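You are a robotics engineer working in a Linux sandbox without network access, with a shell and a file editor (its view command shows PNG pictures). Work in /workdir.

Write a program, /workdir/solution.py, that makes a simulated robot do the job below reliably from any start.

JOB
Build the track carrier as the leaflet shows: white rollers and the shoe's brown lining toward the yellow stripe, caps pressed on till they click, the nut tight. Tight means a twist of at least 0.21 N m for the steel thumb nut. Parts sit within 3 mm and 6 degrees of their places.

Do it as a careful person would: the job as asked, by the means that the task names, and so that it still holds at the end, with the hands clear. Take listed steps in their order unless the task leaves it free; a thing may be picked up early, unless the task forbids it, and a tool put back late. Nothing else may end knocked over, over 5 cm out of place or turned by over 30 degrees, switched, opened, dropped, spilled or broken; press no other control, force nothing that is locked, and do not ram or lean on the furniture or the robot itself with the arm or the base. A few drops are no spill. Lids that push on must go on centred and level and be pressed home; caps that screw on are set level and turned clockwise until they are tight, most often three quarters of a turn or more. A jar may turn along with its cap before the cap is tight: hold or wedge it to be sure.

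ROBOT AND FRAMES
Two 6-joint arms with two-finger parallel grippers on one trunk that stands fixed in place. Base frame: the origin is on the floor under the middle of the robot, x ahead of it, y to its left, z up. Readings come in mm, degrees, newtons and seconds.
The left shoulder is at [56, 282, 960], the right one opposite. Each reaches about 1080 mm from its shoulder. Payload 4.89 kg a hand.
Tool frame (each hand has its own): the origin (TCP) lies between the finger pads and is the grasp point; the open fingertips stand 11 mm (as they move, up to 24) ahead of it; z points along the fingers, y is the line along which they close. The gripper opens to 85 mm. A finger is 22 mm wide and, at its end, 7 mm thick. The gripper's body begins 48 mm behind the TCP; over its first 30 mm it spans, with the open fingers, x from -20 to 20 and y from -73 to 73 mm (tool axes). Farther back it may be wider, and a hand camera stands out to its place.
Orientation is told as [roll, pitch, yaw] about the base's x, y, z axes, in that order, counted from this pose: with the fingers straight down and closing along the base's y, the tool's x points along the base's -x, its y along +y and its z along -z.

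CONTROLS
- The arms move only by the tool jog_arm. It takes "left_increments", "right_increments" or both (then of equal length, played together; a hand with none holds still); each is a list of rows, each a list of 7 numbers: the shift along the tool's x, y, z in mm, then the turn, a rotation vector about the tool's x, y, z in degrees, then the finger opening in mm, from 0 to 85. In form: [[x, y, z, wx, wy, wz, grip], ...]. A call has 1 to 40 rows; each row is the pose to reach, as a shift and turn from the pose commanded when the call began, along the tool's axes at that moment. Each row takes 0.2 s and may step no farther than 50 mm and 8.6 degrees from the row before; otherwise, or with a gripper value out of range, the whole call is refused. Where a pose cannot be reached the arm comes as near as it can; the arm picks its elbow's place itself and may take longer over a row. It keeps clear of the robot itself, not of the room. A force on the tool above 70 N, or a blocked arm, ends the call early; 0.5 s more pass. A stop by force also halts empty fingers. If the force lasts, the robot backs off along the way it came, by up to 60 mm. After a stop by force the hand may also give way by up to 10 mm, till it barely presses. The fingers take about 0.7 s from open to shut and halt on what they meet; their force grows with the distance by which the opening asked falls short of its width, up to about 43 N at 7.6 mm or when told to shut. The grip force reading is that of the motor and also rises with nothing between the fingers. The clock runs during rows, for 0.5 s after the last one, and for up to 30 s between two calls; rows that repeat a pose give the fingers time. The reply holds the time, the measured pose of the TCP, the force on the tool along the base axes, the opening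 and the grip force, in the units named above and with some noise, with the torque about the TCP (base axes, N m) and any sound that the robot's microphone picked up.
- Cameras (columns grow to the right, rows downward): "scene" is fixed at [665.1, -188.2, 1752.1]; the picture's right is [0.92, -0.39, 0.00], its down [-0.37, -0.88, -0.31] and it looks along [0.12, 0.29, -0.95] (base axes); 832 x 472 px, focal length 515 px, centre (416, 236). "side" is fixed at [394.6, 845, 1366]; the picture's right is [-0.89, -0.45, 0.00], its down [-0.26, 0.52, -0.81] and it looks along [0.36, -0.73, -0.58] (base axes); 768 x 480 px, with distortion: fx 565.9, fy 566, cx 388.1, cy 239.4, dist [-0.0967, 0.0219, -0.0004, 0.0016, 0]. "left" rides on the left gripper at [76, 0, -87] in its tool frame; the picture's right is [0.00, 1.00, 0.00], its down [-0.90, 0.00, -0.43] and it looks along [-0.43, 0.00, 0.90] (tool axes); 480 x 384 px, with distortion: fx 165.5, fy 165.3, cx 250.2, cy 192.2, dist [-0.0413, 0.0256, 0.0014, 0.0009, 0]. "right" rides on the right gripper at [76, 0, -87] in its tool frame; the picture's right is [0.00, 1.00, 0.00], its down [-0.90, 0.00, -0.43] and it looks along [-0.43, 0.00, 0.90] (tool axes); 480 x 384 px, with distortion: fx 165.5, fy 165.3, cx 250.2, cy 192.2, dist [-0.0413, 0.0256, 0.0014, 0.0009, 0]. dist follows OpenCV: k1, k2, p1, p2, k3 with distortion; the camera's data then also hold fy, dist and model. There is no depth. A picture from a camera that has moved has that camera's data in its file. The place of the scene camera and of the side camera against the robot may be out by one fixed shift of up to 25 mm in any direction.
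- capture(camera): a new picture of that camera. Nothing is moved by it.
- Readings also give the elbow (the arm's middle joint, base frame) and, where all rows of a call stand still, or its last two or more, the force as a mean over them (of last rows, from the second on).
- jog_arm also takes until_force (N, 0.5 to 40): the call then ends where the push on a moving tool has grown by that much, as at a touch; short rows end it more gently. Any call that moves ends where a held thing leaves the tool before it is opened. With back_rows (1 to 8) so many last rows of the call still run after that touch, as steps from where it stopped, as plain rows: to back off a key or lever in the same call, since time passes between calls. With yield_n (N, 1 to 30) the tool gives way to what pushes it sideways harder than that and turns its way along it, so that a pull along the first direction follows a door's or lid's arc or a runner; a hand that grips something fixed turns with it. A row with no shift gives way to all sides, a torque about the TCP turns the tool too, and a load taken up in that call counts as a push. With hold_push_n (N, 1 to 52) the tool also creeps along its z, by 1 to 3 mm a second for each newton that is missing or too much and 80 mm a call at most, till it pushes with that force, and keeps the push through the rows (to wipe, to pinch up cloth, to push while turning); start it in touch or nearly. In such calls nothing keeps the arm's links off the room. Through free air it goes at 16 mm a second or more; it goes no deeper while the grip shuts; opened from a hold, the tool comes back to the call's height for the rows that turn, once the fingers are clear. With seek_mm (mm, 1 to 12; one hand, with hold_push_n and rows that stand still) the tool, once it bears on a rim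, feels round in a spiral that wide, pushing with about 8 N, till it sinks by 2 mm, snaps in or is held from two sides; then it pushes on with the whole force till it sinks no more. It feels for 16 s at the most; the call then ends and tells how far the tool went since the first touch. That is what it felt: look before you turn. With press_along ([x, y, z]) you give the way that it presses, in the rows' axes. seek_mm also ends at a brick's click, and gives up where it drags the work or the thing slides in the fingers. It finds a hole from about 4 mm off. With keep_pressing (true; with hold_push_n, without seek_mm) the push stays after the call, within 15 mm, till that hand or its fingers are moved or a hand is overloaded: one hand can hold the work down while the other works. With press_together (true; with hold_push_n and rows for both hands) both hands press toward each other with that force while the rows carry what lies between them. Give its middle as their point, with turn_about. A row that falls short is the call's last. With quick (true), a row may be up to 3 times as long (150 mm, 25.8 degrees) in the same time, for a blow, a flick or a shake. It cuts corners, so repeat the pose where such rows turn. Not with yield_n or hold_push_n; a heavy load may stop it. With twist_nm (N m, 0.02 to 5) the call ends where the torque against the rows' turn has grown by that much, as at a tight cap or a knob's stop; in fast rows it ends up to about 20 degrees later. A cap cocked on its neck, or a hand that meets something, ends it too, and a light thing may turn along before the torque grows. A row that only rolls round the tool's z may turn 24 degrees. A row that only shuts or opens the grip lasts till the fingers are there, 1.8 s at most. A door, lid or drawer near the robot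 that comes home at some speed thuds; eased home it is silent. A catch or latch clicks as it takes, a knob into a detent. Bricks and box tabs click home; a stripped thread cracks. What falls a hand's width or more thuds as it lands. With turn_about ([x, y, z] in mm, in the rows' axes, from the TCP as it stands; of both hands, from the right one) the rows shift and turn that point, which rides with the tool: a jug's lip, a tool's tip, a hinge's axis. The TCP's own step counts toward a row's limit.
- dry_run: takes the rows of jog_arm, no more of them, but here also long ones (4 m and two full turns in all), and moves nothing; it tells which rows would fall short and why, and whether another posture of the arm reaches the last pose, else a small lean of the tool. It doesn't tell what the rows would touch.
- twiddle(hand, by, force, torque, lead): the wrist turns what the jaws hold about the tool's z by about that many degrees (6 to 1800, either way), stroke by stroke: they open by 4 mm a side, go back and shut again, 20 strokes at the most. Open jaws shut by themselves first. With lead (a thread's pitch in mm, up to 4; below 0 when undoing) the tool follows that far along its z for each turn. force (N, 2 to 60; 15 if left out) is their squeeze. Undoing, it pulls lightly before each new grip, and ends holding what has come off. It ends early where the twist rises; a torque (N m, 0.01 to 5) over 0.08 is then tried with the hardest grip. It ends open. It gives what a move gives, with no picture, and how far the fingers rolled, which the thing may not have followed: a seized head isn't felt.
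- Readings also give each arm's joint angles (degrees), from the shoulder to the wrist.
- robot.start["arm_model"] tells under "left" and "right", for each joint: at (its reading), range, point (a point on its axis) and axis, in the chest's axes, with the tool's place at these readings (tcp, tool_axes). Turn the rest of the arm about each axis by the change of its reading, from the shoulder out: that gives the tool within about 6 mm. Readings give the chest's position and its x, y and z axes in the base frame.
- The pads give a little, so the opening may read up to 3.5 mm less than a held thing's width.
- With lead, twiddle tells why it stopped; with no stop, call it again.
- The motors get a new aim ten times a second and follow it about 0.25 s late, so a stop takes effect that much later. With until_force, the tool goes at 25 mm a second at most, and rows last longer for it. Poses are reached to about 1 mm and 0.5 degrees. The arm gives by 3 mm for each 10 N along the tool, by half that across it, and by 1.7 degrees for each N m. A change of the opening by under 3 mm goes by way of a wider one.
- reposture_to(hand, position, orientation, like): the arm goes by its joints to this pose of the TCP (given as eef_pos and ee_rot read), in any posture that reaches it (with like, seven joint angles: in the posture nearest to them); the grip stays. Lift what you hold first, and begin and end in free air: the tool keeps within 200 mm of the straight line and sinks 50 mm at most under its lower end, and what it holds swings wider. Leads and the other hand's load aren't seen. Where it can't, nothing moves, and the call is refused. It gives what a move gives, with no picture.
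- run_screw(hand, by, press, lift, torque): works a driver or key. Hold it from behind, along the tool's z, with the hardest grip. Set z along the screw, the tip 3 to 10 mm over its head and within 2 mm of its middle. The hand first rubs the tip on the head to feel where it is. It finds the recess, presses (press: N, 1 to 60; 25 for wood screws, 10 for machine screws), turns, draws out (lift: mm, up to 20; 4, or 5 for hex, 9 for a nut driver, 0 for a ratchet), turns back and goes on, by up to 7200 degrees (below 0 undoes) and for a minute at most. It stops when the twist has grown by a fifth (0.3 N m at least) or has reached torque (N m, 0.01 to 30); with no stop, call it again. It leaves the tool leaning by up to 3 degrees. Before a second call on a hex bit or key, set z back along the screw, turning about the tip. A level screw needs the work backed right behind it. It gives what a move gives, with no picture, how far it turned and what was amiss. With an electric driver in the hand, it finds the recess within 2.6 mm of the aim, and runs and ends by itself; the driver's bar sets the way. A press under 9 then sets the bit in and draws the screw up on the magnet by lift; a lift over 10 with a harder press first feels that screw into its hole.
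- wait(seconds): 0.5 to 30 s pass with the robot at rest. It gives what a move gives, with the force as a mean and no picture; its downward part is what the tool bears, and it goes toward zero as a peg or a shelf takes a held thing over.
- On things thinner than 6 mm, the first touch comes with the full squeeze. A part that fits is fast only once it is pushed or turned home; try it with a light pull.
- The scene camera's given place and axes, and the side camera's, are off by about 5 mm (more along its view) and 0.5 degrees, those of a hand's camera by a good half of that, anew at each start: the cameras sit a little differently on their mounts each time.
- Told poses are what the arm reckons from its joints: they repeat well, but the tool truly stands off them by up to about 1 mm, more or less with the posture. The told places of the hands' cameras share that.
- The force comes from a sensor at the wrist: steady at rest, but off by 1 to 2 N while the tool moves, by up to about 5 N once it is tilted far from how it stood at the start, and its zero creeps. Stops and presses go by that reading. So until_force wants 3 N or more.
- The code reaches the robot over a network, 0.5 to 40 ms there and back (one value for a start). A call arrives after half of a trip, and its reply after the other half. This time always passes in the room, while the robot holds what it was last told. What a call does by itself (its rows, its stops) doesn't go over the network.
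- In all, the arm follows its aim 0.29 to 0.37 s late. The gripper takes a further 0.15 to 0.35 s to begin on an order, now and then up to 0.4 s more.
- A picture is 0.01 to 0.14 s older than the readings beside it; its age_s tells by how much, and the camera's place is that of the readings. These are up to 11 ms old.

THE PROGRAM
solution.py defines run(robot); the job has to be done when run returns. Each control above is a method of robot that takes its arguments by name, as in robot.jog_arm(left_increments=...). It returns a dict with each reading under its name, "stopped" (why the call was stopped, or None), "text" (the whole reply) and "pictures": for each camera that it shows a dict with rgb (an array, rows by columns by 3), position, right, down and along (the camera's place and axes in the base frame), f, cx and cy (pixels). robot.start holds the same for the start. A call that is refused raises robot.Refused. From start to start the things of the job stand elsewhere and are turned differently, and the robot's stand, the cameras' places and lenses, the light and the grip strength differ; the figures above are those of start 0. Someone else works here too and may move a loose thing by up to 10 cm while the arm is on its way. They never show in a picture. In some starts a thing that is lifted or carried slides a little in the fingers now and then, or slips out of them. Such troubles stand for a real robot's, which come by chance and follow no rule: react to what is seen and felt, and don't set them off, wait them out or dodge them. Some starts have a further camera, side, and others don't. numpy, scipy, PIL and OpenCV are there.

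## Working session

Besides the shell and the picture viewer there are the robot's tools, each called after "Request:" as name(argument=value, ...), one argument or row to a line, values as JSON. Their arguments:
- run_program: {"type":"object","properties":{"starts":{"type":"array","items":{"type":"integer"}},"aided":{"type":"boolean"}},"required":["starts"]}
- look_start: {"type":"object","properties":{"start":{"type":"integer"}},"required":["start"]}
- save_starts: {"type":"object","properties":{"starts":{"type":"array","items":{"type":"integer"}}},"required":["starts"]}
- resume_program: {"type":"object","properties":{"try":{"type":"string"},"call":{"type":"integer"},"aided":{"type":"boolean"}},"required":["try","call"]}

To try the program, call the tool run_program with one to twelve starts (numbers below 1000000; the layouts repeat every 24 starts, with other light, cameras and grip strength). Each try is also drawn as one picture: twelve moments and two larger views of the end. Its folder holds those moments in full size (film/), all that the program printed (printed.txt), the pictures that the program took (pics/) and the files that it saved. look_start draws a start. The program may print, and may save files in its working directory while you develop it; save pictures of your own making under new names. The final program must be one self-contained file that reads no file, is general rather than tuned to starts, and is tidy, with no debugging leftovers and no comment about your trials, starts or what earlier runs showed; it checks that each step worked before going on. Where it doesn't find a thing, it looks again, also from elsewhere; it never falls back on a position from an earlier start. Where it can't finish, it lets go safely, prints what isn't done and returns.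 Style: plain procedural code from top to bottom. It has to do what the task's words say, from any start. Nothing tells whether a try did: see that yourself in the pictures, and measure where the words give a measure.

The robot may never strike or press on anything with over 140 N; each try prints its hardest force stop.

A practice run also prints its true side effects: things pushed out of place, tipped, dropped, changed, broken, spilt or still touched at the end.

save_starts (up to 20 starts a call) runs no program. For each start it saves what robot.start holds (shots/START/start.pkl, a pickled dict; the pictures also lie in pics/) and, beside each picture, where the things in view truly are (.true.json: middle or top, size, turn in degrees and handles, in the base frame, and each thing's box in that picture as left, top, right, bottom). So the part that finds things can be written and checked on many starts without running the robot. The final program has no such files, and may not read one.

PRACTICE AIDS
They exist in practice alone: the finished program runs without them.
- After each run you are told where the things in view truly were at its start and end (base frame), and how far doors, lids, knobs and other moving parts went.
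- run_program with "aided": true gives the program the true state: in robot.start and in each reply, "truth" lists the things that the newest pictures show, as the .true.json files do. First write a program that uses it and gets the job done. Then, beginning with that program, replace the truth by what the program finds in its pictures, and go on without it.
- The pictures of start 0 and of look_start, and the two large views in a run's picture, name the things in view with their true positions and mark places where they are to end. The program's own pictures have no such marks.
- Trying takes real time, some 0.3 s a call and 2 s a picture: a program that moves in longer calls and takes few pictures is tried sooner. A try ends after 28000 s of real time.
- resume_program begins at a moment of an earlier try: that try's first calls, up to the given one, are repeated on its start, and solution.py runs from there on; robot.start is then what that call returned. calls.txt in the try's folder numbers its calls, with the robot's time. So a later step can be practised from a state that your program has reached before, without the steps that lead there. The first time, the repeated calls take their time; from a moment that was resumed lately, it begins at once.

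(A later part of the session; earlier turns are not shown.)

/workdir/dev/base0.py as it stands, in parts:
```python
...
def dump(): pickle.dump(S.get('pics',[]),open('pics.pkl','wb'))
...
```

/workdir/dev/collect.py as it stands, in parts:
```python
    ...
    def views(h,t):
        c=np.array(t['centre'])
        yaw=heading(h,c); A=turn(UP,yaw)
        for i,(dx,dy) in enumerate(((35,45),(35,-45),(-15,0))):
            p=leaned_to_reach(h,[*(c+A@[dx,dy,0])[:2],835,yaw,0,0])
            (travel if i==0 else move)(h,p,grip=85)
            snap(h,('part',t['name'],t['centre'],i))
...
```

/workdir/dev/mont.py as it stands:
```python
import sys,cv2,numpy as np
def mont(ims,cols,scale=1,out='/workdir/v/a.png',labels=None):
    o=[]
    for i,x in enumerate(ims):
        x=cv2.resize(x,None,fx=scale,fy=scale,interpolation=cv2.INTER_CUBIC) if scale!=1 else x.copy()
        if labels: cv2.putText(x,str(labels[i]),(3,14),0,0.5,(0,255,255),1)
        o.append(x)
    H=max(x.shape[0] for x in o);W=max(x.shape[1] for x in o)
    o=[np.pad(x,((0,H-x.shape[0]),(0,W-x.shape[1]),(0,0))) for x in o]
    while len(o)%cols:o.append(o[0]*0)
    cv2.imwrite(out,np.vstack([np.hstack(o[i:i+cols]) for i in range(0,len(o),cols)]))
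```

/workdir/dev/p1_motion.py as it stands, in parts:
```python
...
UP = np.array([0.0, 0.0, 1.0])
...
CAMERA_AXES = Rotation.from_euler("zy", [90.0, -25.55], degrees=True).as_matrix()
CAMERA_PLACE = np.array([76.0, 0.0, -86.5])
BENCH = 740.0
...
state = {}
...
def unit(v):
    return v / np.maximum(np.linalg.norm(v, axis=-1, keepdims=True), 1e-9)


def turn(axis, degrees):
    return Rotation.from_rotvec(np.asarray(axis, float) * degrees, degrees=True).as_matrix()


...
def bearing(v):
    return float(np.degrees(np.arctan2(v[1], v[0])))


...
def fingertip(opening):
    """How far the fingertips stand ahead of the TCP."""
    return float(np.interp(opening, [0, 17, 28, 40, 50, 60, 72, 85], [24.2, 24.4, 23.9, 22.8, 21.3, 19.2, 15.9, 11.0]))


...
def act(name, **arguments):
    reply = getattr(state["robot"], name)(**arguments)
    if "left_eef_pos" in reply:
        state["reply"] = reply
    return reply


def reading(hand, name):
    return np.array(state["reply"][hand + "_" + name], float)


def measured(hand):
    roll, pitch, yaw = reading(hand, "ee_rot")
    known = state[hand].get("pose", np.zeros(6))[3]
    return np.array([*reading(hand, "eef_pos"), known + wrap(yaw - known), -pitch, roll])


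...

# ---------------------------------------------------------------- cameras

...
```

View /workdir/v/a.png

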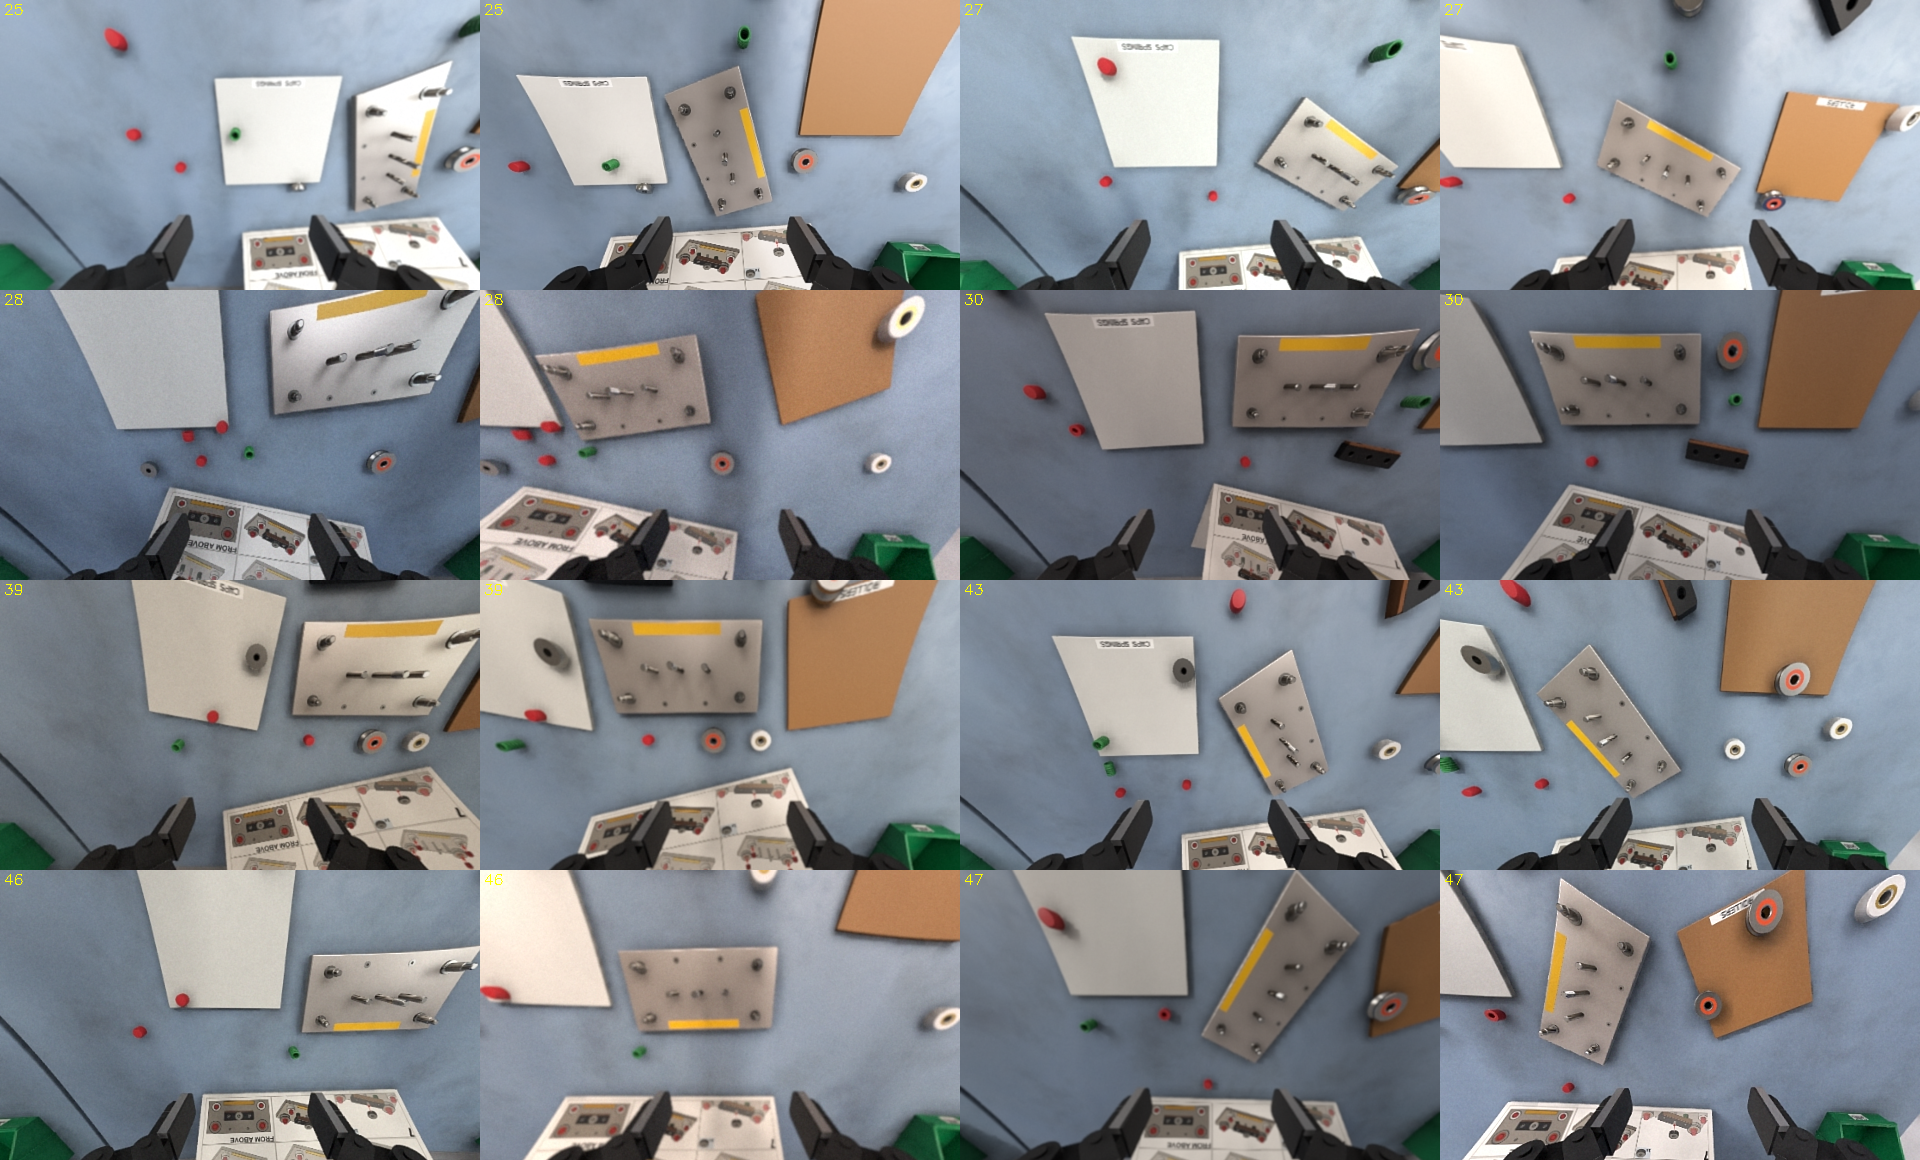

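View /workdir/v/b.png

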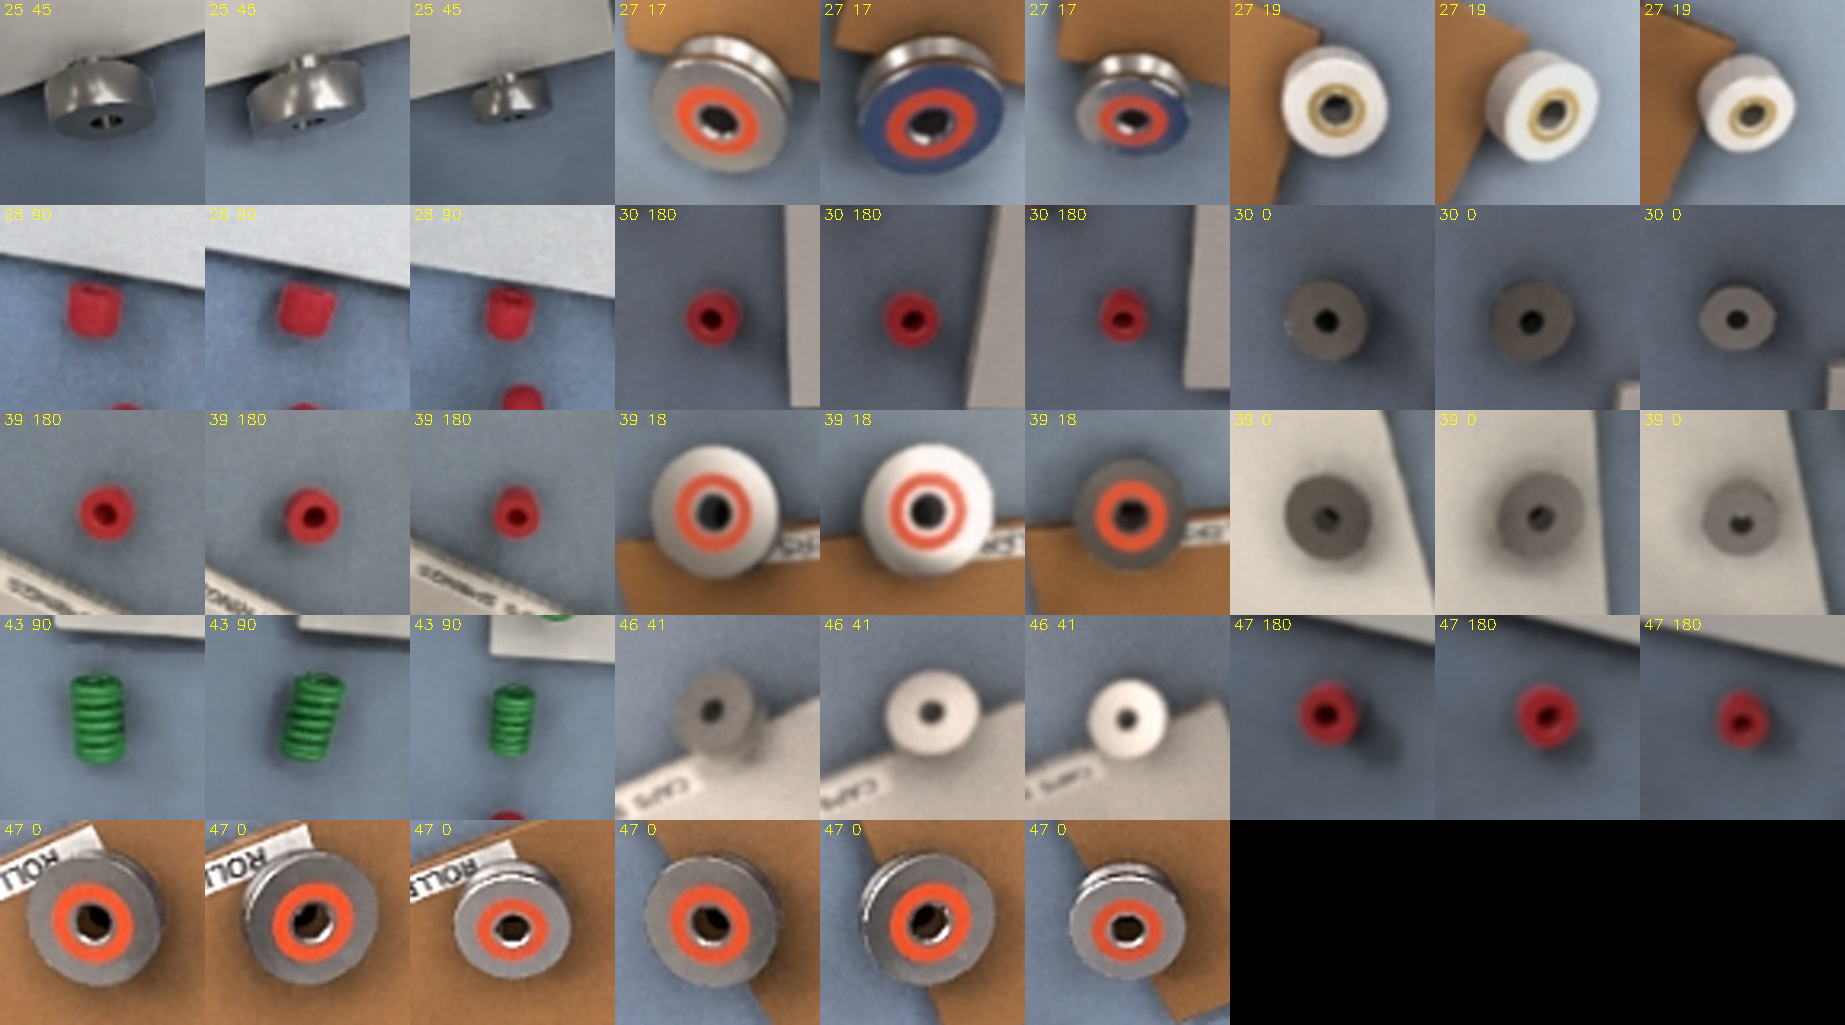

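```bash
cd /workdir; python3 - <<'E'
s=open('dev/p1_motion.py').read()
s=s[:s.index('# ---------------------------------------------------------------- cameras')].rstrip()+'\n'
open('dev/p1_motion.py','w').write(s)
E
cat > dev/p2_vision.py <<'E'


# ---------------------------------------------------------------- pictures

BENCH_COLOUR = np.array([115.0, 135.0, 160.0])
# Each channel mixes red, green and blue; beside it stands the step that a clear edge makes in it.
CHANNELS = {"light": ((0.33, 0.34, 0.33), 30.0), "blue": ((0.0, 0.0, 1.0), 35.0), "warm": ((1.0, 0.0, -1.0), 14.0),
            "red": ((1.0, -1.5, 0.5), 45.0), "green": ((-0.7, 1.0, -0.3), 22.0), "yellow": ((0.5, 0.5, -1.0), 45.0)}


def look(hand):
    """A picture of a hand's camera, with the tool's pose at that moment."""
    picture = act("capture", camera=hand)["pictures"][hand]
    told = Rotation.from_matrix(np.array([picture["right"], picture["down"], picture["along"]]).T).as_matrix()
    axes = told @ CAMERA_AXES.T
    view = {"hand": hand, "rgb": picture["rgb"].astype(np.float32), "axes": axes,
            "tcp": np.asarray(picture["position"], float) - axes @ CAMERA_PLACE,
            "pose": measured(hand), "opening": float(reading(hand, "opening")),
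            "focal": np.array([picture["f"], picture.get("fy", picture["f"])]),
            "centre": np.array([picture["cx"], picture["cy"]]), "dist": np.array(picture.get("dist", np.zeros(5)), float)}
    balance(view)
    return view


def balance(view):
    """Scales the colours so that the bench, the bluest of the large surfaces, looks the same in every picture."""
    rows, columns = np.mgrid[4:view["rgb"].shape[0]:6, 4:view["rgb"].shape[1]:6]
    spots = on_plane(view, np.stack([columns.ravel(), rows.ravel()], -1), BENCH)
    colours = view["rgb"][rows.ravel(), columns.ravel()]
    colours = colours[(spots[:, 0] > 570) & (spots[:, 0] < 1100) & (np.abs(spots[:, 1]) < 600) & in_sight(view, spots)]
    colours = colours[colours.sum(1) > 120]
    if len(colours) > 50:
        blueness = (colours[:, 2] - colours[:, 0]) / colours.sum(1)
        bench = colours[blueness > np.percentile(blueness, 92) - 0.05]
        view["rgb"] = (view["rgb"] * BENCH_COLOUR / np.median(bench, axis=0)).astype(np.float32)


def camera(view, mount=None):
    """The camera's place and axes, put right by the measured error of its mount."""
    mount = state[view["hand"]]["mount"] if mount is None else mount
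    axes = view["axes"] @ CAMERA_AXES @ turn(mount[3:], 1.0)
    return view["tcp"] + view["axes"] @ (CAMERA_PLACE + mount[:3]), axes


def project(view, points, mount=None):
    place, axes = camera(view, mount)
    q = (points - place) @ axes
    depth = np.maximum(q[..., 2], 1.0)
    x, y = np.clip(q[..., 0] / depth, -3, 3), np.clip(q[..., 1] / depth, -3, 3)
    k1, k2, p1, p2, k3 = view["dist"]
    r = x * x + y * y
    gain = 1.0 + r * (k1 + r * (k2 + r * k3))
    bent = [x * gain + 2 * p1 * x * y + p2 * (r + 2 * x * x), y * gain + p1 * (r + 2 * y * y) + 2 * p2 * x * y]
    return np.stack(bent, -1) * view["focal"] + view["centre"]


def on_plane(view, pixels, z):
    """Where the pixels' rays meet the level plane at height z."""
    place, axes = camera(view)
    flat = ((np.asarray(pixels, float) - view["centre"]) / view["focal"]).reshape(-1, 1, 2)
    flat = cv2.undistortPoints(flat, np.eye(3), view["dist"]).reshape(-1, 2)
    rays = np.column_stack([flat, np.ones(len(flat))]) @ axes.T
    return place + rays * ((z - place[2]) / np.minimum(rays[:, 2], -1e-3))[:, None]


def in_sight(view, points):
    """Which points lie in the picture and are not hidden by the hand's own fingers and body."""
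    pixels = project(view, points)
    size = np.array(view["rgb"].shape[1::-1])
    seen = np.all((pixels > 4) & (pixels < size - 5), axis=-1)
    eye = CAMERA_PLACE + state[view["hand"]]["mount"][:3]
    rays = (points - view["tcp"]) @ view["axes"] - eye
    tip = fingertip(view["opening"])
    for x in (12.0, -12.0):
        share = (x - eye[0]) / np.minimum(rays[..., 0], -1e-6)
        side = np.abs(eye[1] + share * rays[..., 1]) - view["opening"] / 2
        back = tip - (eye[2] + share * rays[..., 2])
        finger = (back > -2.0) & (side > -1.5) & (side < 16.0 + np.maximum(0.3 * back, 1.6 * (back - 18.0)))
        seen &= ~((share < 1.0) & (finger | (back > tip + 22.0)))
    return seen


def sample(image, pixels):
    flat = pixels.reshape(-1, pixels.shape[-2], 2).astype(np.float32)
    values = cv2.remap(image, flat, None, cv2.INTER_LINEAR, borderMode=cv2.BORDER_REPLICATE)
    return values.reshape(pixels.shape[:-1] + image.shape[2:])


def channel(view, name):
    """A colour channel, scaled so that a clear edge is a step of one. A leading minus turns it over."""
    if name not in view:
        if name == "any":
            view[name] = np.dstack([channel(view, "light"), channel(view, "warm")])
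        elif name[0] == "-":
            view[name] = -channel(view, name[1:])
        else:
            mix, step = CHANNELS[name]
            view[name] = cv2.GaussianBlur(view["rgb"] @ np.array(mix, np.float32) / step, (0, 0), 0.55)[..., None]
    return view[name]


def step_across(view, name, pixels, normals, width):
    """How far the channel falls from just inside these pixels to just outside; for "any", how far it changes."""
    image = channel(view, name)
    fall = sample(image, pixels - width * normals) - sample(image, pixels + width * normals)
    return np.linalg.norm(fall, axis=-1) if name == "any" else fall[..., 0]


# ---------------------------------------------------------------- fitting outlines to edges
# An outline is (channel, points, tangents) in a thing's own frame. Seen from the camera it runs
# anticlockwise round the side on which the channel is higher.

def polyline(name, corners, spacing, margin=2.0):
    points, tangents = [], []
    for a, b in zip(np.array(corners[:-1], float), np.array(corners[1:], float)):
        length = np.linalg.norm(b - a)
        steps = np.linspace(margin, length - margin, max(2, int(length / spacing)))
        points.append(a + steps[:, None] * unit(b - a))
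        tangents.append(np.tile(unit(b - a), (len(steps), 1)))
    return name, np.vstack(points), np.vstack(tangents)


def circle(name, radius, z, count, facing=1.0, x=0.0):
    angles = np.linspace(0, 2 * np.pi, count, endpoint=False)
    cos, sin = np.cos(angles), np.sin(angles)
    return (name, np.column_stack([x + radius * cos, radius * sin, np.full(count, z)]),
            facing * np.column_stack([-sin, cos, np.zeros(count)]))


def silhouette(name, corners, eye, spacing):
    """The outline of the convex body with these corners, as seen from the eye."""
    sight = unit(corners.mean(0) - eye)
    right = unit(np.cross(sight, [0.31, 0.57, 0.76]))
    rays = corners - eye
    flat = np.column_stack([rays @ right, rays @ np.cross(right, sight)]) / (rays @ sight)[:, None]
    loop = corners[cv2.convexHull((flat * 1000).astype(np.float32), clockwise=False, returnPoints=False)[:, 0]]
    sides = np.roll(loop, -1, axis=0) - loop
    ends = np.cumsum(np.linalg.norm(np.cross(sides, sight), axis=1) + 1e-6)
    marks = (np.arange(int(ends[-1] / spacing)) + 0.5) * ends[-1] / int(ends[-1] / spacing)
    side = np.searchsorted(ends, marks)
    share = 1.0 - (ends[side] - marks) / np.diff(ends, prepend=0.0)[side]
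    return name, loop[side] + share[:, None] * sides[side], unit(sides[side])


def image_outline(view, points, tangents, mount=None):
    """The pixels of points on an outline, and the normals there that point out of it."""
    pixels = project(view, points, mount)
    along = unit(project(view, points + 0.3 * tangents, mount) - pixels)
    return pixels, np.stack([-along[..., 1], along[..., 0]], -1)


def nearest_edges(view, name, pixels, normals, reach):
    """The best edge along each normal: where it lies, and how clear it is, from 0 to 1."""
    offsets = np.arange(-reach - 0.25, reach + 0.3, 0.25)
    line = pixels[:, None] + offsets[:, None] * normals[:, None]
    beside = np.stack([normals[:, 1], -normals[:, 0]], -1)[:, None] * 0.7
    steps = sum(step_across(view, name, line + k * beside, normals[:, None], 0.8) for k in (-1, 0, 1)) / 3
    steps = ndimage.gaussian_filter1d(steps, 1.5, axis=1, mode="nearest")
    before, peak, after = steps[:, :-2], steps[:, 1:-1], steps[:, 2:]
    merit = np.where((peak >= before) & (peak >= after), np.sqrt(np.maximum(peak, 0)), 0.0)
    merit *= 1.0 - 0.35 * (offsets[1:-1] / reach) ** 2
    best = (np.arange(len(pixels)), merit.argmax(1))
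    bend = np.minimum(before[best] - 2 * peak[best] + after[best], -1e-6)
    offset = offsets[1:-1][best[1]] + 0.25 * np.clip(0.5 * (before[best] - after[best]) / bend, -1, 1)
    return pixels + offset[:, None] * normals, np.tanh(np.maximum(peak[best], 0) * 1.3) * (merit[best] > 0)


def fit_outlines(sights, start, spread, reaches, mount_of=lambda values: None):
    """Fits values so that outlines fall on edges; returns the values and how well they then do, from 0 to 1.

    Each sight is (view, outlines for an eye in the thing's frame, the thing's place and axes for the values).
    The spread says how far each value is expected to be from its start.
    """
    start, spread = np.array(start, float), np.array(spread, float)
    values, match = start, 0.0
    for reach in reaches:
        found = []
        for view, outlines, frame in sights:
            place, axes = frame(values)
            parts = []
            for name, points, tangents in outlines((camera(view, mount_of(values))[0] - place) @ axes):
                seen = np.ones(len(points), bool) if outlines is view.get("own") else in_sight(view, points @ axes.T + place)
                if seen.any():
                    pixels, normals = image_outline(view, points[seen] @ axes.T + place, tangents[seen] @ axes.T, mount_of(values))
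                    parts.append((points[seen], normals, *nearest_edges(view, name, pixels, normals, reach)))
            if parts:
                found.append((view, frame, *map(np.concatenate, zip(*parts))))
        if sum(len(entry[2]) for entry in found) < 12:
            return values, 0.0
        clear = np.concatenate([entry[-1] for entry in found])

        def misses(trial):
            rows = []
            for view, frame, points, normals, edges, _ in found:
                place, axes = frame(trial)
                rows.append(np.sum((project(view, points @ axes.T + place, mount_of(trial)) - edges) * normals, axis=1))
            return np.concatenate(rows)

        values = least_squares(lambda trial: np.r_[misses(trial) * clear ** 2, 0.5 * (trial - start) / spread], values,
                               loss="cauchy", f_scale=0.2 + 0.1 * reach, x_scale=np.minimum(spread, 1.0), max_nfev=12).x
        match = float(np.mean(clear * np.exp(-(misses(values) / 0.8) ** 2)))
    return values, match
E
cat > dev/lib.py <<'E'
import pickle,glob,sys,time,os
from mont import mont
for f in sorted(glob.glob('/workdir/dev/p[0-9]_*.py')): exec(compile(open(f).read(),f,'exec'))
np.set_printoptions(precision=2,suppress=True,linewidth=170)
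state.update(left={'mount':np.zeros(6)},right={'mount':np.zeros(6)})
def load(path):
    D=pickle.load(open(path,'rb'))
    for e in D:
        v=e[1]; v['rgb']=v['rgb'].astype(np.float32); balance(v)
    return D
def bgr(v): return np.clip(v['rgb'][...,::-1],0,255).astype(np.uint8)
def draw(v,outl,place,axes,half=32,scale=5,centre=None,mount=None):
    c=project(v,np.array(place if centre is None else centre,float),mount).astype(int)
    hx,hy=(half,half) if np.isscalar(half) else half
    im=cv2.getRectSubPix(bgr(v),(2*hx+1,2*hy+1),(float(c[0]),float(c[1])))
    im=cv2.resize(im,None,fx=scale,fy=scale,interpolation=cv2.INTER_CUBIC)
    for name,P,T in outl((camera(v,mount)[0]-place)@axes):
        W=P@axes.T+place
        for u,s in zip(project(v,W,mount),in_sight(v,W)):
            q=(u-c+[hx,hy]+.5)*scale
            cv2.circle(im,(int(q[0]),int(q[1])),1,(0,255,255) if s else (255,0,255),-1)
    return im
E
cd dev; cat > t3.py <<'E'
exec(open('lib.py').read())
BA=pickle.load(open('ba.pkl','rb'))
def conv(p,r,h):
    told=Rotation.from_matrix(np.array([p["right"],p["down"],p["along"]]).T).as_matrix(); axes=told@CAMERA_AXES.T
    v=dict(hand=h,rgb=p['rgb'].astype(np.float32),axes=axes,tcp=p['position']-axes@CAMERA_PLACE,opening=r[h+'_opening'],focal=np.array([p['f'],p['fy']]),centre=np.array([p['cx'],p['cy']]),dist=p['dist'])
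    balance(v); return v
def fo(side,w):
    tip=fingertip(w); y=side*w/2
    c=[(11,y+side*6.5,tip),(11,y,tip),(-11,y,tip),(-11,y,tip-34)]
    if side<0: c=c[::-1]
    return lambda eye:[polyline('-light',c,1.5,1.2)]
o=[]
for s in (0,6,9,13):
    P=pickle.load(open(f'../runs/004_start{s}/pics.pkl','rb'))
    state['left']['mount']=BA[s,True][:6]
    for tag,h,p,r in P:
        if tag!='finger' or h!='left' or not 15<r['left_opening']: continue
        v=conv(p,r,h); out=[]
        for side in (1,-1):
            f=fo(side,v['opening']); v['own']=f
            fr=lambda x:(v['tcp']+v['axes']@np.array([0,x[0]*side,x[1]]),v['axes'])
            x,m=fit_outlines([(v,f,fr)],[0,0],[5,5],(3,2,1.5)); out+=[*x,m]
            if s==0 and v['opening']>80: o.append(draw(v,f,*fr(x),half=40,centre=v['tcp']+v['axes']@[0,side*42,0]))
        print(s,v['opening'],np.array(out))
mont(o,4)
E
python3 t3.py
```

```text
0 85.2 [0.24 0.17 0.84 0.33 0.31 0.82]
0 70.5 [0.05 0.18 0.84 0.17 0.26 0.85]
0 55.2 [0.15 0.22 0.85 0.3  0.07 0.85]
0 40.5 [-0.01  0.18  0.85  0.13  0.55  0.79]
0 30.5 [-0.05  0.07  0.83  0.12  0.18  0.83]
0 20.5 [-0.05  1.43  0.72  0.1  -2.51  0.85]
0 85.2 [0.24 0.18 0.84 0.31 0.21 0.83]
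6 85.1 [ 0.38 -0.11  0.78  0.03 -0.86  0.72]
6 70.4 [ 0.21 -0.15  0.78 -0.05 -1.34  0.65]
6 55.2 [ 0.33 -0.15  0.8   0.08 -1.52  0.65]
6 40.5 [ 0.21 -0.64  0.81  0.01 -0.85  0.59]
6 30.4 [ 0.29 -0.63  0.82  0.13 -0.21  0.55]
6 20.5 [ 0.28 -0.45  0.79  0.2   1.13  0.52]
6 84.7 [ 0.38 -0.06  0.77  0.04 -0.78  0.72]
9 85.1 [-0.17 -1.12  0.68 -0.01 -0.62  0.83]
9 70.3 [-0.12 -1.03  0.83 -0.04 -0.77  0.79]
9 55.2 [-0.04 -1.47  0.81  0.03 -0.74  0.81]
9 40.3 [-0.03 -1.48  0.77  0.07 -1.06  0.8 ]
9 30.5 [-0.06 -0.51  0.76  0.02 -0.92  0.8 ]
9 20.4 [ 0.04 -0.51  0.76  0.17  0.12  0.74]
9 84.8 [-0.27 -1.    0.67 -0.11 -0.56  0.82]
13 85.2 [-0.04 -0.58  0.84 -0.52 -0.83  0.79]
13 70.4 [-0.07 -0.67  0.81 -0.55 -1.1   0.8 ]
13 55.2 [ 0.06 -0.92  0.82 -0.39 -1.31  0.81]
13 40.4 [ 0.02 -0.65  0.8  -0.4  -1.3   0.81]
13 30.4 [ 0.07 -0.43  0.75 -0.33 -1.73  0.78]
13 20.4 [ 0.13 -0.45  0.72 -0.27 -1.    0.75]
13 85.2 [-0.04 -0.64  0.84 -0.5  -0.8   0.77]
```

View /workdir/v/a.png

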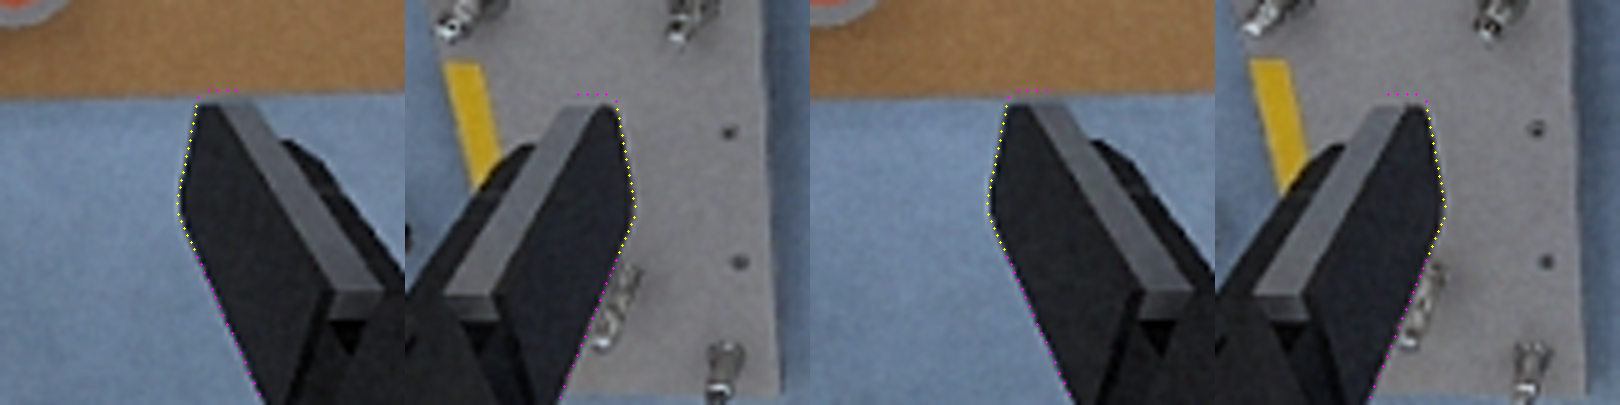

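```bash
cd /workdir/dev; cat >> t3.py <<'E'
print()
R=[]
for s in (0,6,9,13):
    P=pickle.load(open(f'../runs/004_start{s}/pics.pkl','rb'))
    state['left']['mount']=BA[s,True][:6]
    V=[conv(p,r,h) for tag,h,p,r in P if tag=='finger' and h=='left' and r['left_opening']>25]
    for nm in ('tipfront','tipin','back','front'):
      out=[]
      for v in V[:5]:
        w=v['opening']; tip=fingertip(w); ds=[]
        for side in (1,-1):
            y=side*w/2
            c={'tipfront':[(11,y+side*6.5,tip),(11,y,tip)],'tipin':[(11,y,tip),(-11,y,tip)],'back':[(-11,y,tip),(-11,y,tip-34)],'front':[(11,y,tip-34),(11,y,tip)]}[nm]
            if side<0:c=c[::-1]
            n,Pp,T=polyline('-light',c,1.5,1.5)
            px,nr=image_outline(v,Pp@v['axes'].T+v['tcp'],T@v['axes'].T)
            e,cl=nearest_edges(v,n,px,nr,3); d=((e-px)*nr).sum(1); ds.append(np.median(d[cl>.2]) if (cl>.2).any() else np.nan)
        out.append(np.mean(ds))
      print(s,nm,np.array(out))
E
python3 t3.py 2>/dev/null| tail -16
```

```text
0 tipfront [-2.43 -2.44 -2.55 -2.41 -2.27]
0 tipin [-0.22 -0.04 -0.2   0.03 -0.01]
0 back [-0.37 -0.14 -0.3  -0.06 -0.02]
0 front [2.51 2.29 2.47 2.22 2.25]
6 tipfront [  nan   nan   nan   nan -3.02]
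6 tipin [-0.55 -0.36 -0.46 -0.38 -0.36]
6 back [-0.29 -0.1  -0.26 -0.14 -0.26]
6 front [1.8  1.73 1.96 1.95 2.13]
9 tipfront [nan nan nan nan nan]
9 tipin [-0.37 -0.27 -0.35 -0.33 -0.07]
9 back [0.14 0.11 0.01 0.01 0.04]
9 front [1.59 1.59 1.76 1.88 1.81]
13 tipfront [nan nan nan nan nan]
13 tipin [-0.05  0.01 -0.17 -0.   -0.01]
13 back [0.42 0.44 0.23 0.24 0.19]
13 front [1.29 1.38 1.7  1.74 1.92]
```

```bash
cd /workdir/dev; cat > p3_models.py <<'E'


# ---------------------------------------------------------------- the deck
# Its frame lies in the middle of the plate's top, with x along the plate and the stripe toward -y.

PLATE_TOP = BENCH + 14.2
PLATE = np.array([107.5, 55.0])
AXLES = {"grooved roller": [(-80.0, 35.0), (80.0, 35.0)], "white roller": [(-80.0, -35.0), (80.0, -35.0)]}
GUIDE_PINS = [(-35.0, 0.0), (35.0, 0.0)]
STUD = (0.0, 0.0)
AXLE_HEIGHT, GUIDE_HEIGHT, STUD_HEIGHT = 27.0, 36.0, 51.0


def deck_frame(deck):
    return np.array(deck[:3]), turn(UP, deck[3])


def on_deck(spot, height=0.0):
    place, axes = deck_frame(state["deck"])
    return place + axes @ [spot[0], spot[1], height]


def deck_outlines(eye):
    """The stripe, and those edges of the plate that show against what lies beyond."""
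    outlines = [polyline("yellow", [(-55, -53, 0), (55, -53, 0), (55, -41, 0), (-55, -41, 0), (-55, -53, 0)], 1.6)]
    corners = [np.array([x * 107.2, y * 54.4, -0.7]) for x, y in ((-1, -1), (1, -1), (1, 1), (-1, 1), (-1, -1))]
    for a, b in zip(corners, corners[1:]):
        if (eye - a) @ np.cross(unit(b - a), UP) < -4.0:
            outlines.append(polyline("warm", [a, b], 5.0, 5.0))
    return outlines


def outline_scores(view, outlines, place, axes, places):
    """For each of some places near the given one, the summed clearness of the outlines there; and their count."""
    total, count = np.zeros(len(places)), 0
    shifts = (project(view, places) - project(view, place))[:, None]
    for name, points, tangents in outlines((camera(view)[0] - place) @ axes):
        points, tangents = points @ axes.T + place, tangents @ axes.T
        seen = in_sight(view, points)
        if seen.any():
            pixels, normals = image_outline(view, points[seen], tangents[seen])
            total += np.tanh(np.maximum(step_across(view, name, pixels + shifts, normals, 1.3), -0.3)).sum(1)
            count += int(seen.sum())
    return total, count


def spot_deck(view):
    """The deck's pose [x, y, z, yaw] from its stripe anywhere in the picture, and how well it fits."""
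    rgb = view["rgb"]
    yellow = (np.minimum(rgb[..., 0], rgb[..., 1]) - rgb[..., 2]) / (rgb.sum(2) + 1.0) > 0.19
    labels, count = ndimage.label(yellow)
    best, best_match = None, 0.0
    for label in 1 + np.flatnonzero(ndimage.sum(yellow, labels, range(1, count + 1)) > 60):
        spots = on_plane(view, np.argwhere(labels == label)[:, ::-1], PLATE_TOP)[:, :2]
        middle = spots.mean(0)
        along, across = np.linalg.svd(spots - middle, full_matrices=False)[2]
        if not (50 < np.ptp(spots @ along) < 130 and np.ptp(spots @ across) < 22 and 540 < middle[0] < 1080):
            continue
        for yaw in (bearing(along), bearing(-along)):
            axes = turn(UP, yaw)
            place = np.array([*middle, PLATE_TOP]) + 47.0 * axes[:, 1]
            places = place + np.arange(-30, 31, 1.5)[:, None] * axes[:, 0]
            place = places[outline_scores(view, deck_outlines, place, axes, places)[0].argmax()]
            deck, match = fit_outlines([(view, deck_outlines, deck_frame)], [*place, yaw], [5, 5, 0.3, 3], (5, 3, 1.5))
            if match > best_match:
                best, best_match = deck, match
    return best, best_match


# ---------------------------------------------------------------- the hands' cameras

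def finger_sight(view):
    """The far edges of the two pads, whose place in the tool's frame is known."""
    tip, y = fingertip(view["opening"]) - 0.3, view["opening"] / 2 + 0.08
    pads = [[(10, y, tip), (-11, y, tip), (-11, y, tip - 34)], [(-11, -y, tip - 34), (-11, -y, tip), (10, -y, tip)]]
    view["own"] = lambda eye: [polyline("-light", pad, 1.3) for pad in pads]
    return view, view["own"], lambda values: (view["tcp"], view["axes"])


def mount_from_fingers(hand, views):
    """Measures how the camera sits on its mount from the pads, seen at different openings."""
    sights = [finger_sight(view) for view in views]
    starts = [np.array([x, y, z, 0, 0, 0], float) for x in (-5, 0, 5) for y in (-4, 0, 4) for z in (0,)]
    fits = [fit_outlines(sights, start, [8, 8, 8, 0.02, 0.02, 0.02], (6, 3, 1.5), lambda values: values) for start in starts]
    state[hand]["mount"], match = max(fits, key=lambda fit: fit[1])
    return match


def mount_from_deck(hand, views):
    """Refines the mount together with the deck's pose from views all round it. Returns how well they agree."""
    sights = [(view, deck_outlines, lambda values: deck_frame(values[6:])) for view in views]
    start = [*state[hand]["mount"], *state["deck"]]
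    values, match = fit_outlines(sights + [finger_sight(view) for view in views], start,
                                 [3, 3, 3, 0.5, 0.5, 0.5, 5, 5, 0.1, 2], (4, 2, 1.5), lambda values: values[:6])
    if match > 0.5:
        state[hand]["mount"], state["deck"] = values[:6], values[6:]
    return match


# ---------------------------------------------------------------- the parts
# A part's frame lies in its middle, with z toward its top; the shoe's x runs along it, with the lining toward -y.

PARTS = {
    "grooved roller": {"radius": 20.0, "height": 16.0, "body": None, "rings": [("any", 19.7), ("red", 12.0), ("-red", 7.0)]},
    "white roller": {"radius": 16.0, "height": 16.0, "body": "light", "rings": [("-blue", 9.0), ("-light", 5.2)]},
    "cap": {"radius": 8.5, "height": 14.0, "body": "red", "rings": []},
    "spring": {"radius": 8.0, "height": 24.0, "body": "green", "rings": []},
    "nut": {"radius": 14.0, "height": 14.0, "body": None, "rings": [("any", 13.8), ("-light", 4.0)]},
    "shoe": {"radius": 16.0, "height": 14.0},
}


def part_outlines(kind):
    """A function that gives the part's outlines for an eye in its frame."""
    model = PARTS[kind]
    top = model["height"] / 2

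    def round_part(eye):
        outlines = []
        if model["body"]:
            rims = np.vstack([circle(None, model["radius"], z, 32)[1] for z in (-top, top)])
            outlines.append(silhouette(model["body"], rims, eye, 1.5 + model["radius"] / 16))
        if abs(eye[2]) - top > 0.2 * np.linalg.norm(eye):
            facing = np.sign(eye[2])
            outlines += [circle(name, radius, facing * top, int(12 + 1.5 * radius), facing) for name, radius in model["rings"]]
        return outlines

    return round_part
E
cat > t4.py <<'E'
exec(open('lib.py').read())
M={}
for s in (25,27,28,30,39,43,46,47):
    D=load(f'../runs/006_start{s}/views.pkl'); t0=time.time()
    for h in ('left','right'): state[h]['mount']=np.zeros(6)
    m=mount_from_fingers('right',[v for t,v,_ in D if t[0]=='finger']); 
    V=[v for t,v,_ in D if t[0]=='deck']
    m2=mount_from_fingers('left',[V[0],V[1]]); a=state['left']['mount'].copy()
    dk,m3=spot_deck(V[2]); state['deck']=dk
    m4=mount_from_deck('left',V)
    b=state['left']['mount']
    v=V[2]; X=v['tcp']+v['axes']@[0,0,20]
    tr=[x for x in [t for tg,vv,t in D if vv is v][0] if x['name']=='carrier deck'][0]
    print(s,'R',state['right']['mount'][:3],f'{m:.2f} L',a[:3],f'{m2:.2f}',b,f'{m3:.2f} {m4:.2f}','dpx',project(v,X,a)-project(v,X,b),state['deck']-[*tr['centre'][:2],754.2,tr['yaw']],f'{time.time()-t0:.1f}s')
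    print('     per view',[np.round((fit_outlines([(v,deck_outlines,deck_frame)],state['deck'],[5,5,.01,3],(2,1.5))[0]-state['deck'])[[0,1,3]],2).tolist() for v in V])
    M[s]={h:state[h]['mount'].copy() for h in ('left','right')}
pickle.dump(M,open('mounts.pkl','wb'))
E
python3 t4.py
```

```text
25 R [-3.74 -0.17 -0.18] 0.78 L [-1.57  0.87 -1.33] 0.91 [-0.8   0.77 -0.91 -0.46  0.04 -0.04] 0.74 0.79 dpx [-0.01  0.23] [ 0.83 -1.76 -0.37  0.13] 0.7s
     per view [[-0.22, -0.09, -0.06], [0.03, 0.03, 0.0], [-0.06, -0.01, 0.03], [0.1, 0.04, 0.1], [0.08, 0.01, -0.04]]
27 R [-3.48  0.23  5.23] 0.85 L [-0.46 -0.87  0.14] 0.85 [-0.39 -0.72  0.27 -0.04 -0.12 -0.15] 0.79 0.75 dpx [-0.08 -0.04] [ 1.76 -0.94 -0.88 -0.38] 0.8s
     per view [[-0.13, -0.24, -0.06], [-0.02, 0.14, -0.03], [0.07, 0.04, 0.01], [0.1, 0.04, 0.04], [-0.12, -0.14, 0.14]]
28 R [0.07 1.39 4.57] 0.94 L [ 3.18  5.32 -5.05] 0.75 [ 2.87  5.09 -5.44  0.27  0.06 -0.11] 0.80 0.72 dpx [-0.06 -0.19] [ 0.58 -0.63 -1.7   0.13] 0.8s
     per view [[-0.05, -0.35, 0.09], [0.01, -0.02, -0.09], [-0.02, 0.16, 0.06], [0.0, -0.01, -0.04], [0.16, -0.05, -0.2]]
30 R [ 3.56  1.74 -5.73] 0.86 L [ 1.95  1.18 -2.89] 0.85 [ 1.93  0.17 -3.04  0.06  0.42 -0.09] 0.83 0.78 dpx [-0.01 -0.04] [-0.29 -0.91 -0.89  0.22] 0.8s
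     per view [[0.01, -0.12, -0.08], [-0.06, -0.02, 0.04], [0.05, 0.13, 0.07], [0.01, -0.08, -0.0], [0.0, 0.08, -0.21]]
39 R [ 1.01  0.01 -3.89] 0.87 L [0.65 0.96 0.59] 0.83 [ 1.12  1.19  0.89 -0.32 -0.03  0.22] 0.77 0.73 dpx [0.09 0.21] [ 0.13  0.05 -1.34  0.04] 0.7s
     per view [[-0.04, -0.01, -0.05], [-0.08, 0.18, -0.07], [0.07, -0.04, 0.05], [-0.01, 0.07, -0.02], [-0.03, -0.31, 0.12]]
43 R [-0.8   0.64  1.56] 0.93 L [-4.2  -0.79  4.41] 0.94 [-4.05 -1.14  4.39 -0.05  0.08 -0.24] 0.81 0.80 dpx [-0.12 -0.01] [-1.99 -0.07 -2.26  0.44] 0.8s
     per view [[-0.03, 0.01, -0.05], [0.23, 0.03, -0.04], [-0.04, 0.08, 0.06], [-0.1, -0.17, 0.0], [-0.09, 0.0, 0.06]]
46 R [ 3.41 -0.37 -0.31] 0.94 L [-1.18 -0.13  3.36] 0.69 [-0.95 -0.74  3.15  0.    0.22 -0.11] 0.75 0.68 dpx [-0.1  -0.08] [-0.47  1.62 -0.64  0.35] 0.8s
     per view [[0.08, 0.13, 0.07], [-0.19, -0.12, -0.0], [0.16, 0.03, -0.1], [-0.0, 0.05, 0.02], [-0.08, -0.19, -0.06]]
47 R [-3.87 -0.75  4.08] 0.88 L [-1.91  0.81  0.74] 0.88 [-2.2   0.53  0.54  0.18  0.1   0.4 ] 0.74 0.80 dpx [-0.03 -0.05] [ 0.68 -0.1  -1.61 -0.16] 0.8s
     per view [[-0.03, 0.02, -0.04], [0.12, -0.04, 0.04], [-0.21, 0.13, 0.04], [0.19, -0.11, 0.05], [-0.18, 0.08, -0.02]]
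```

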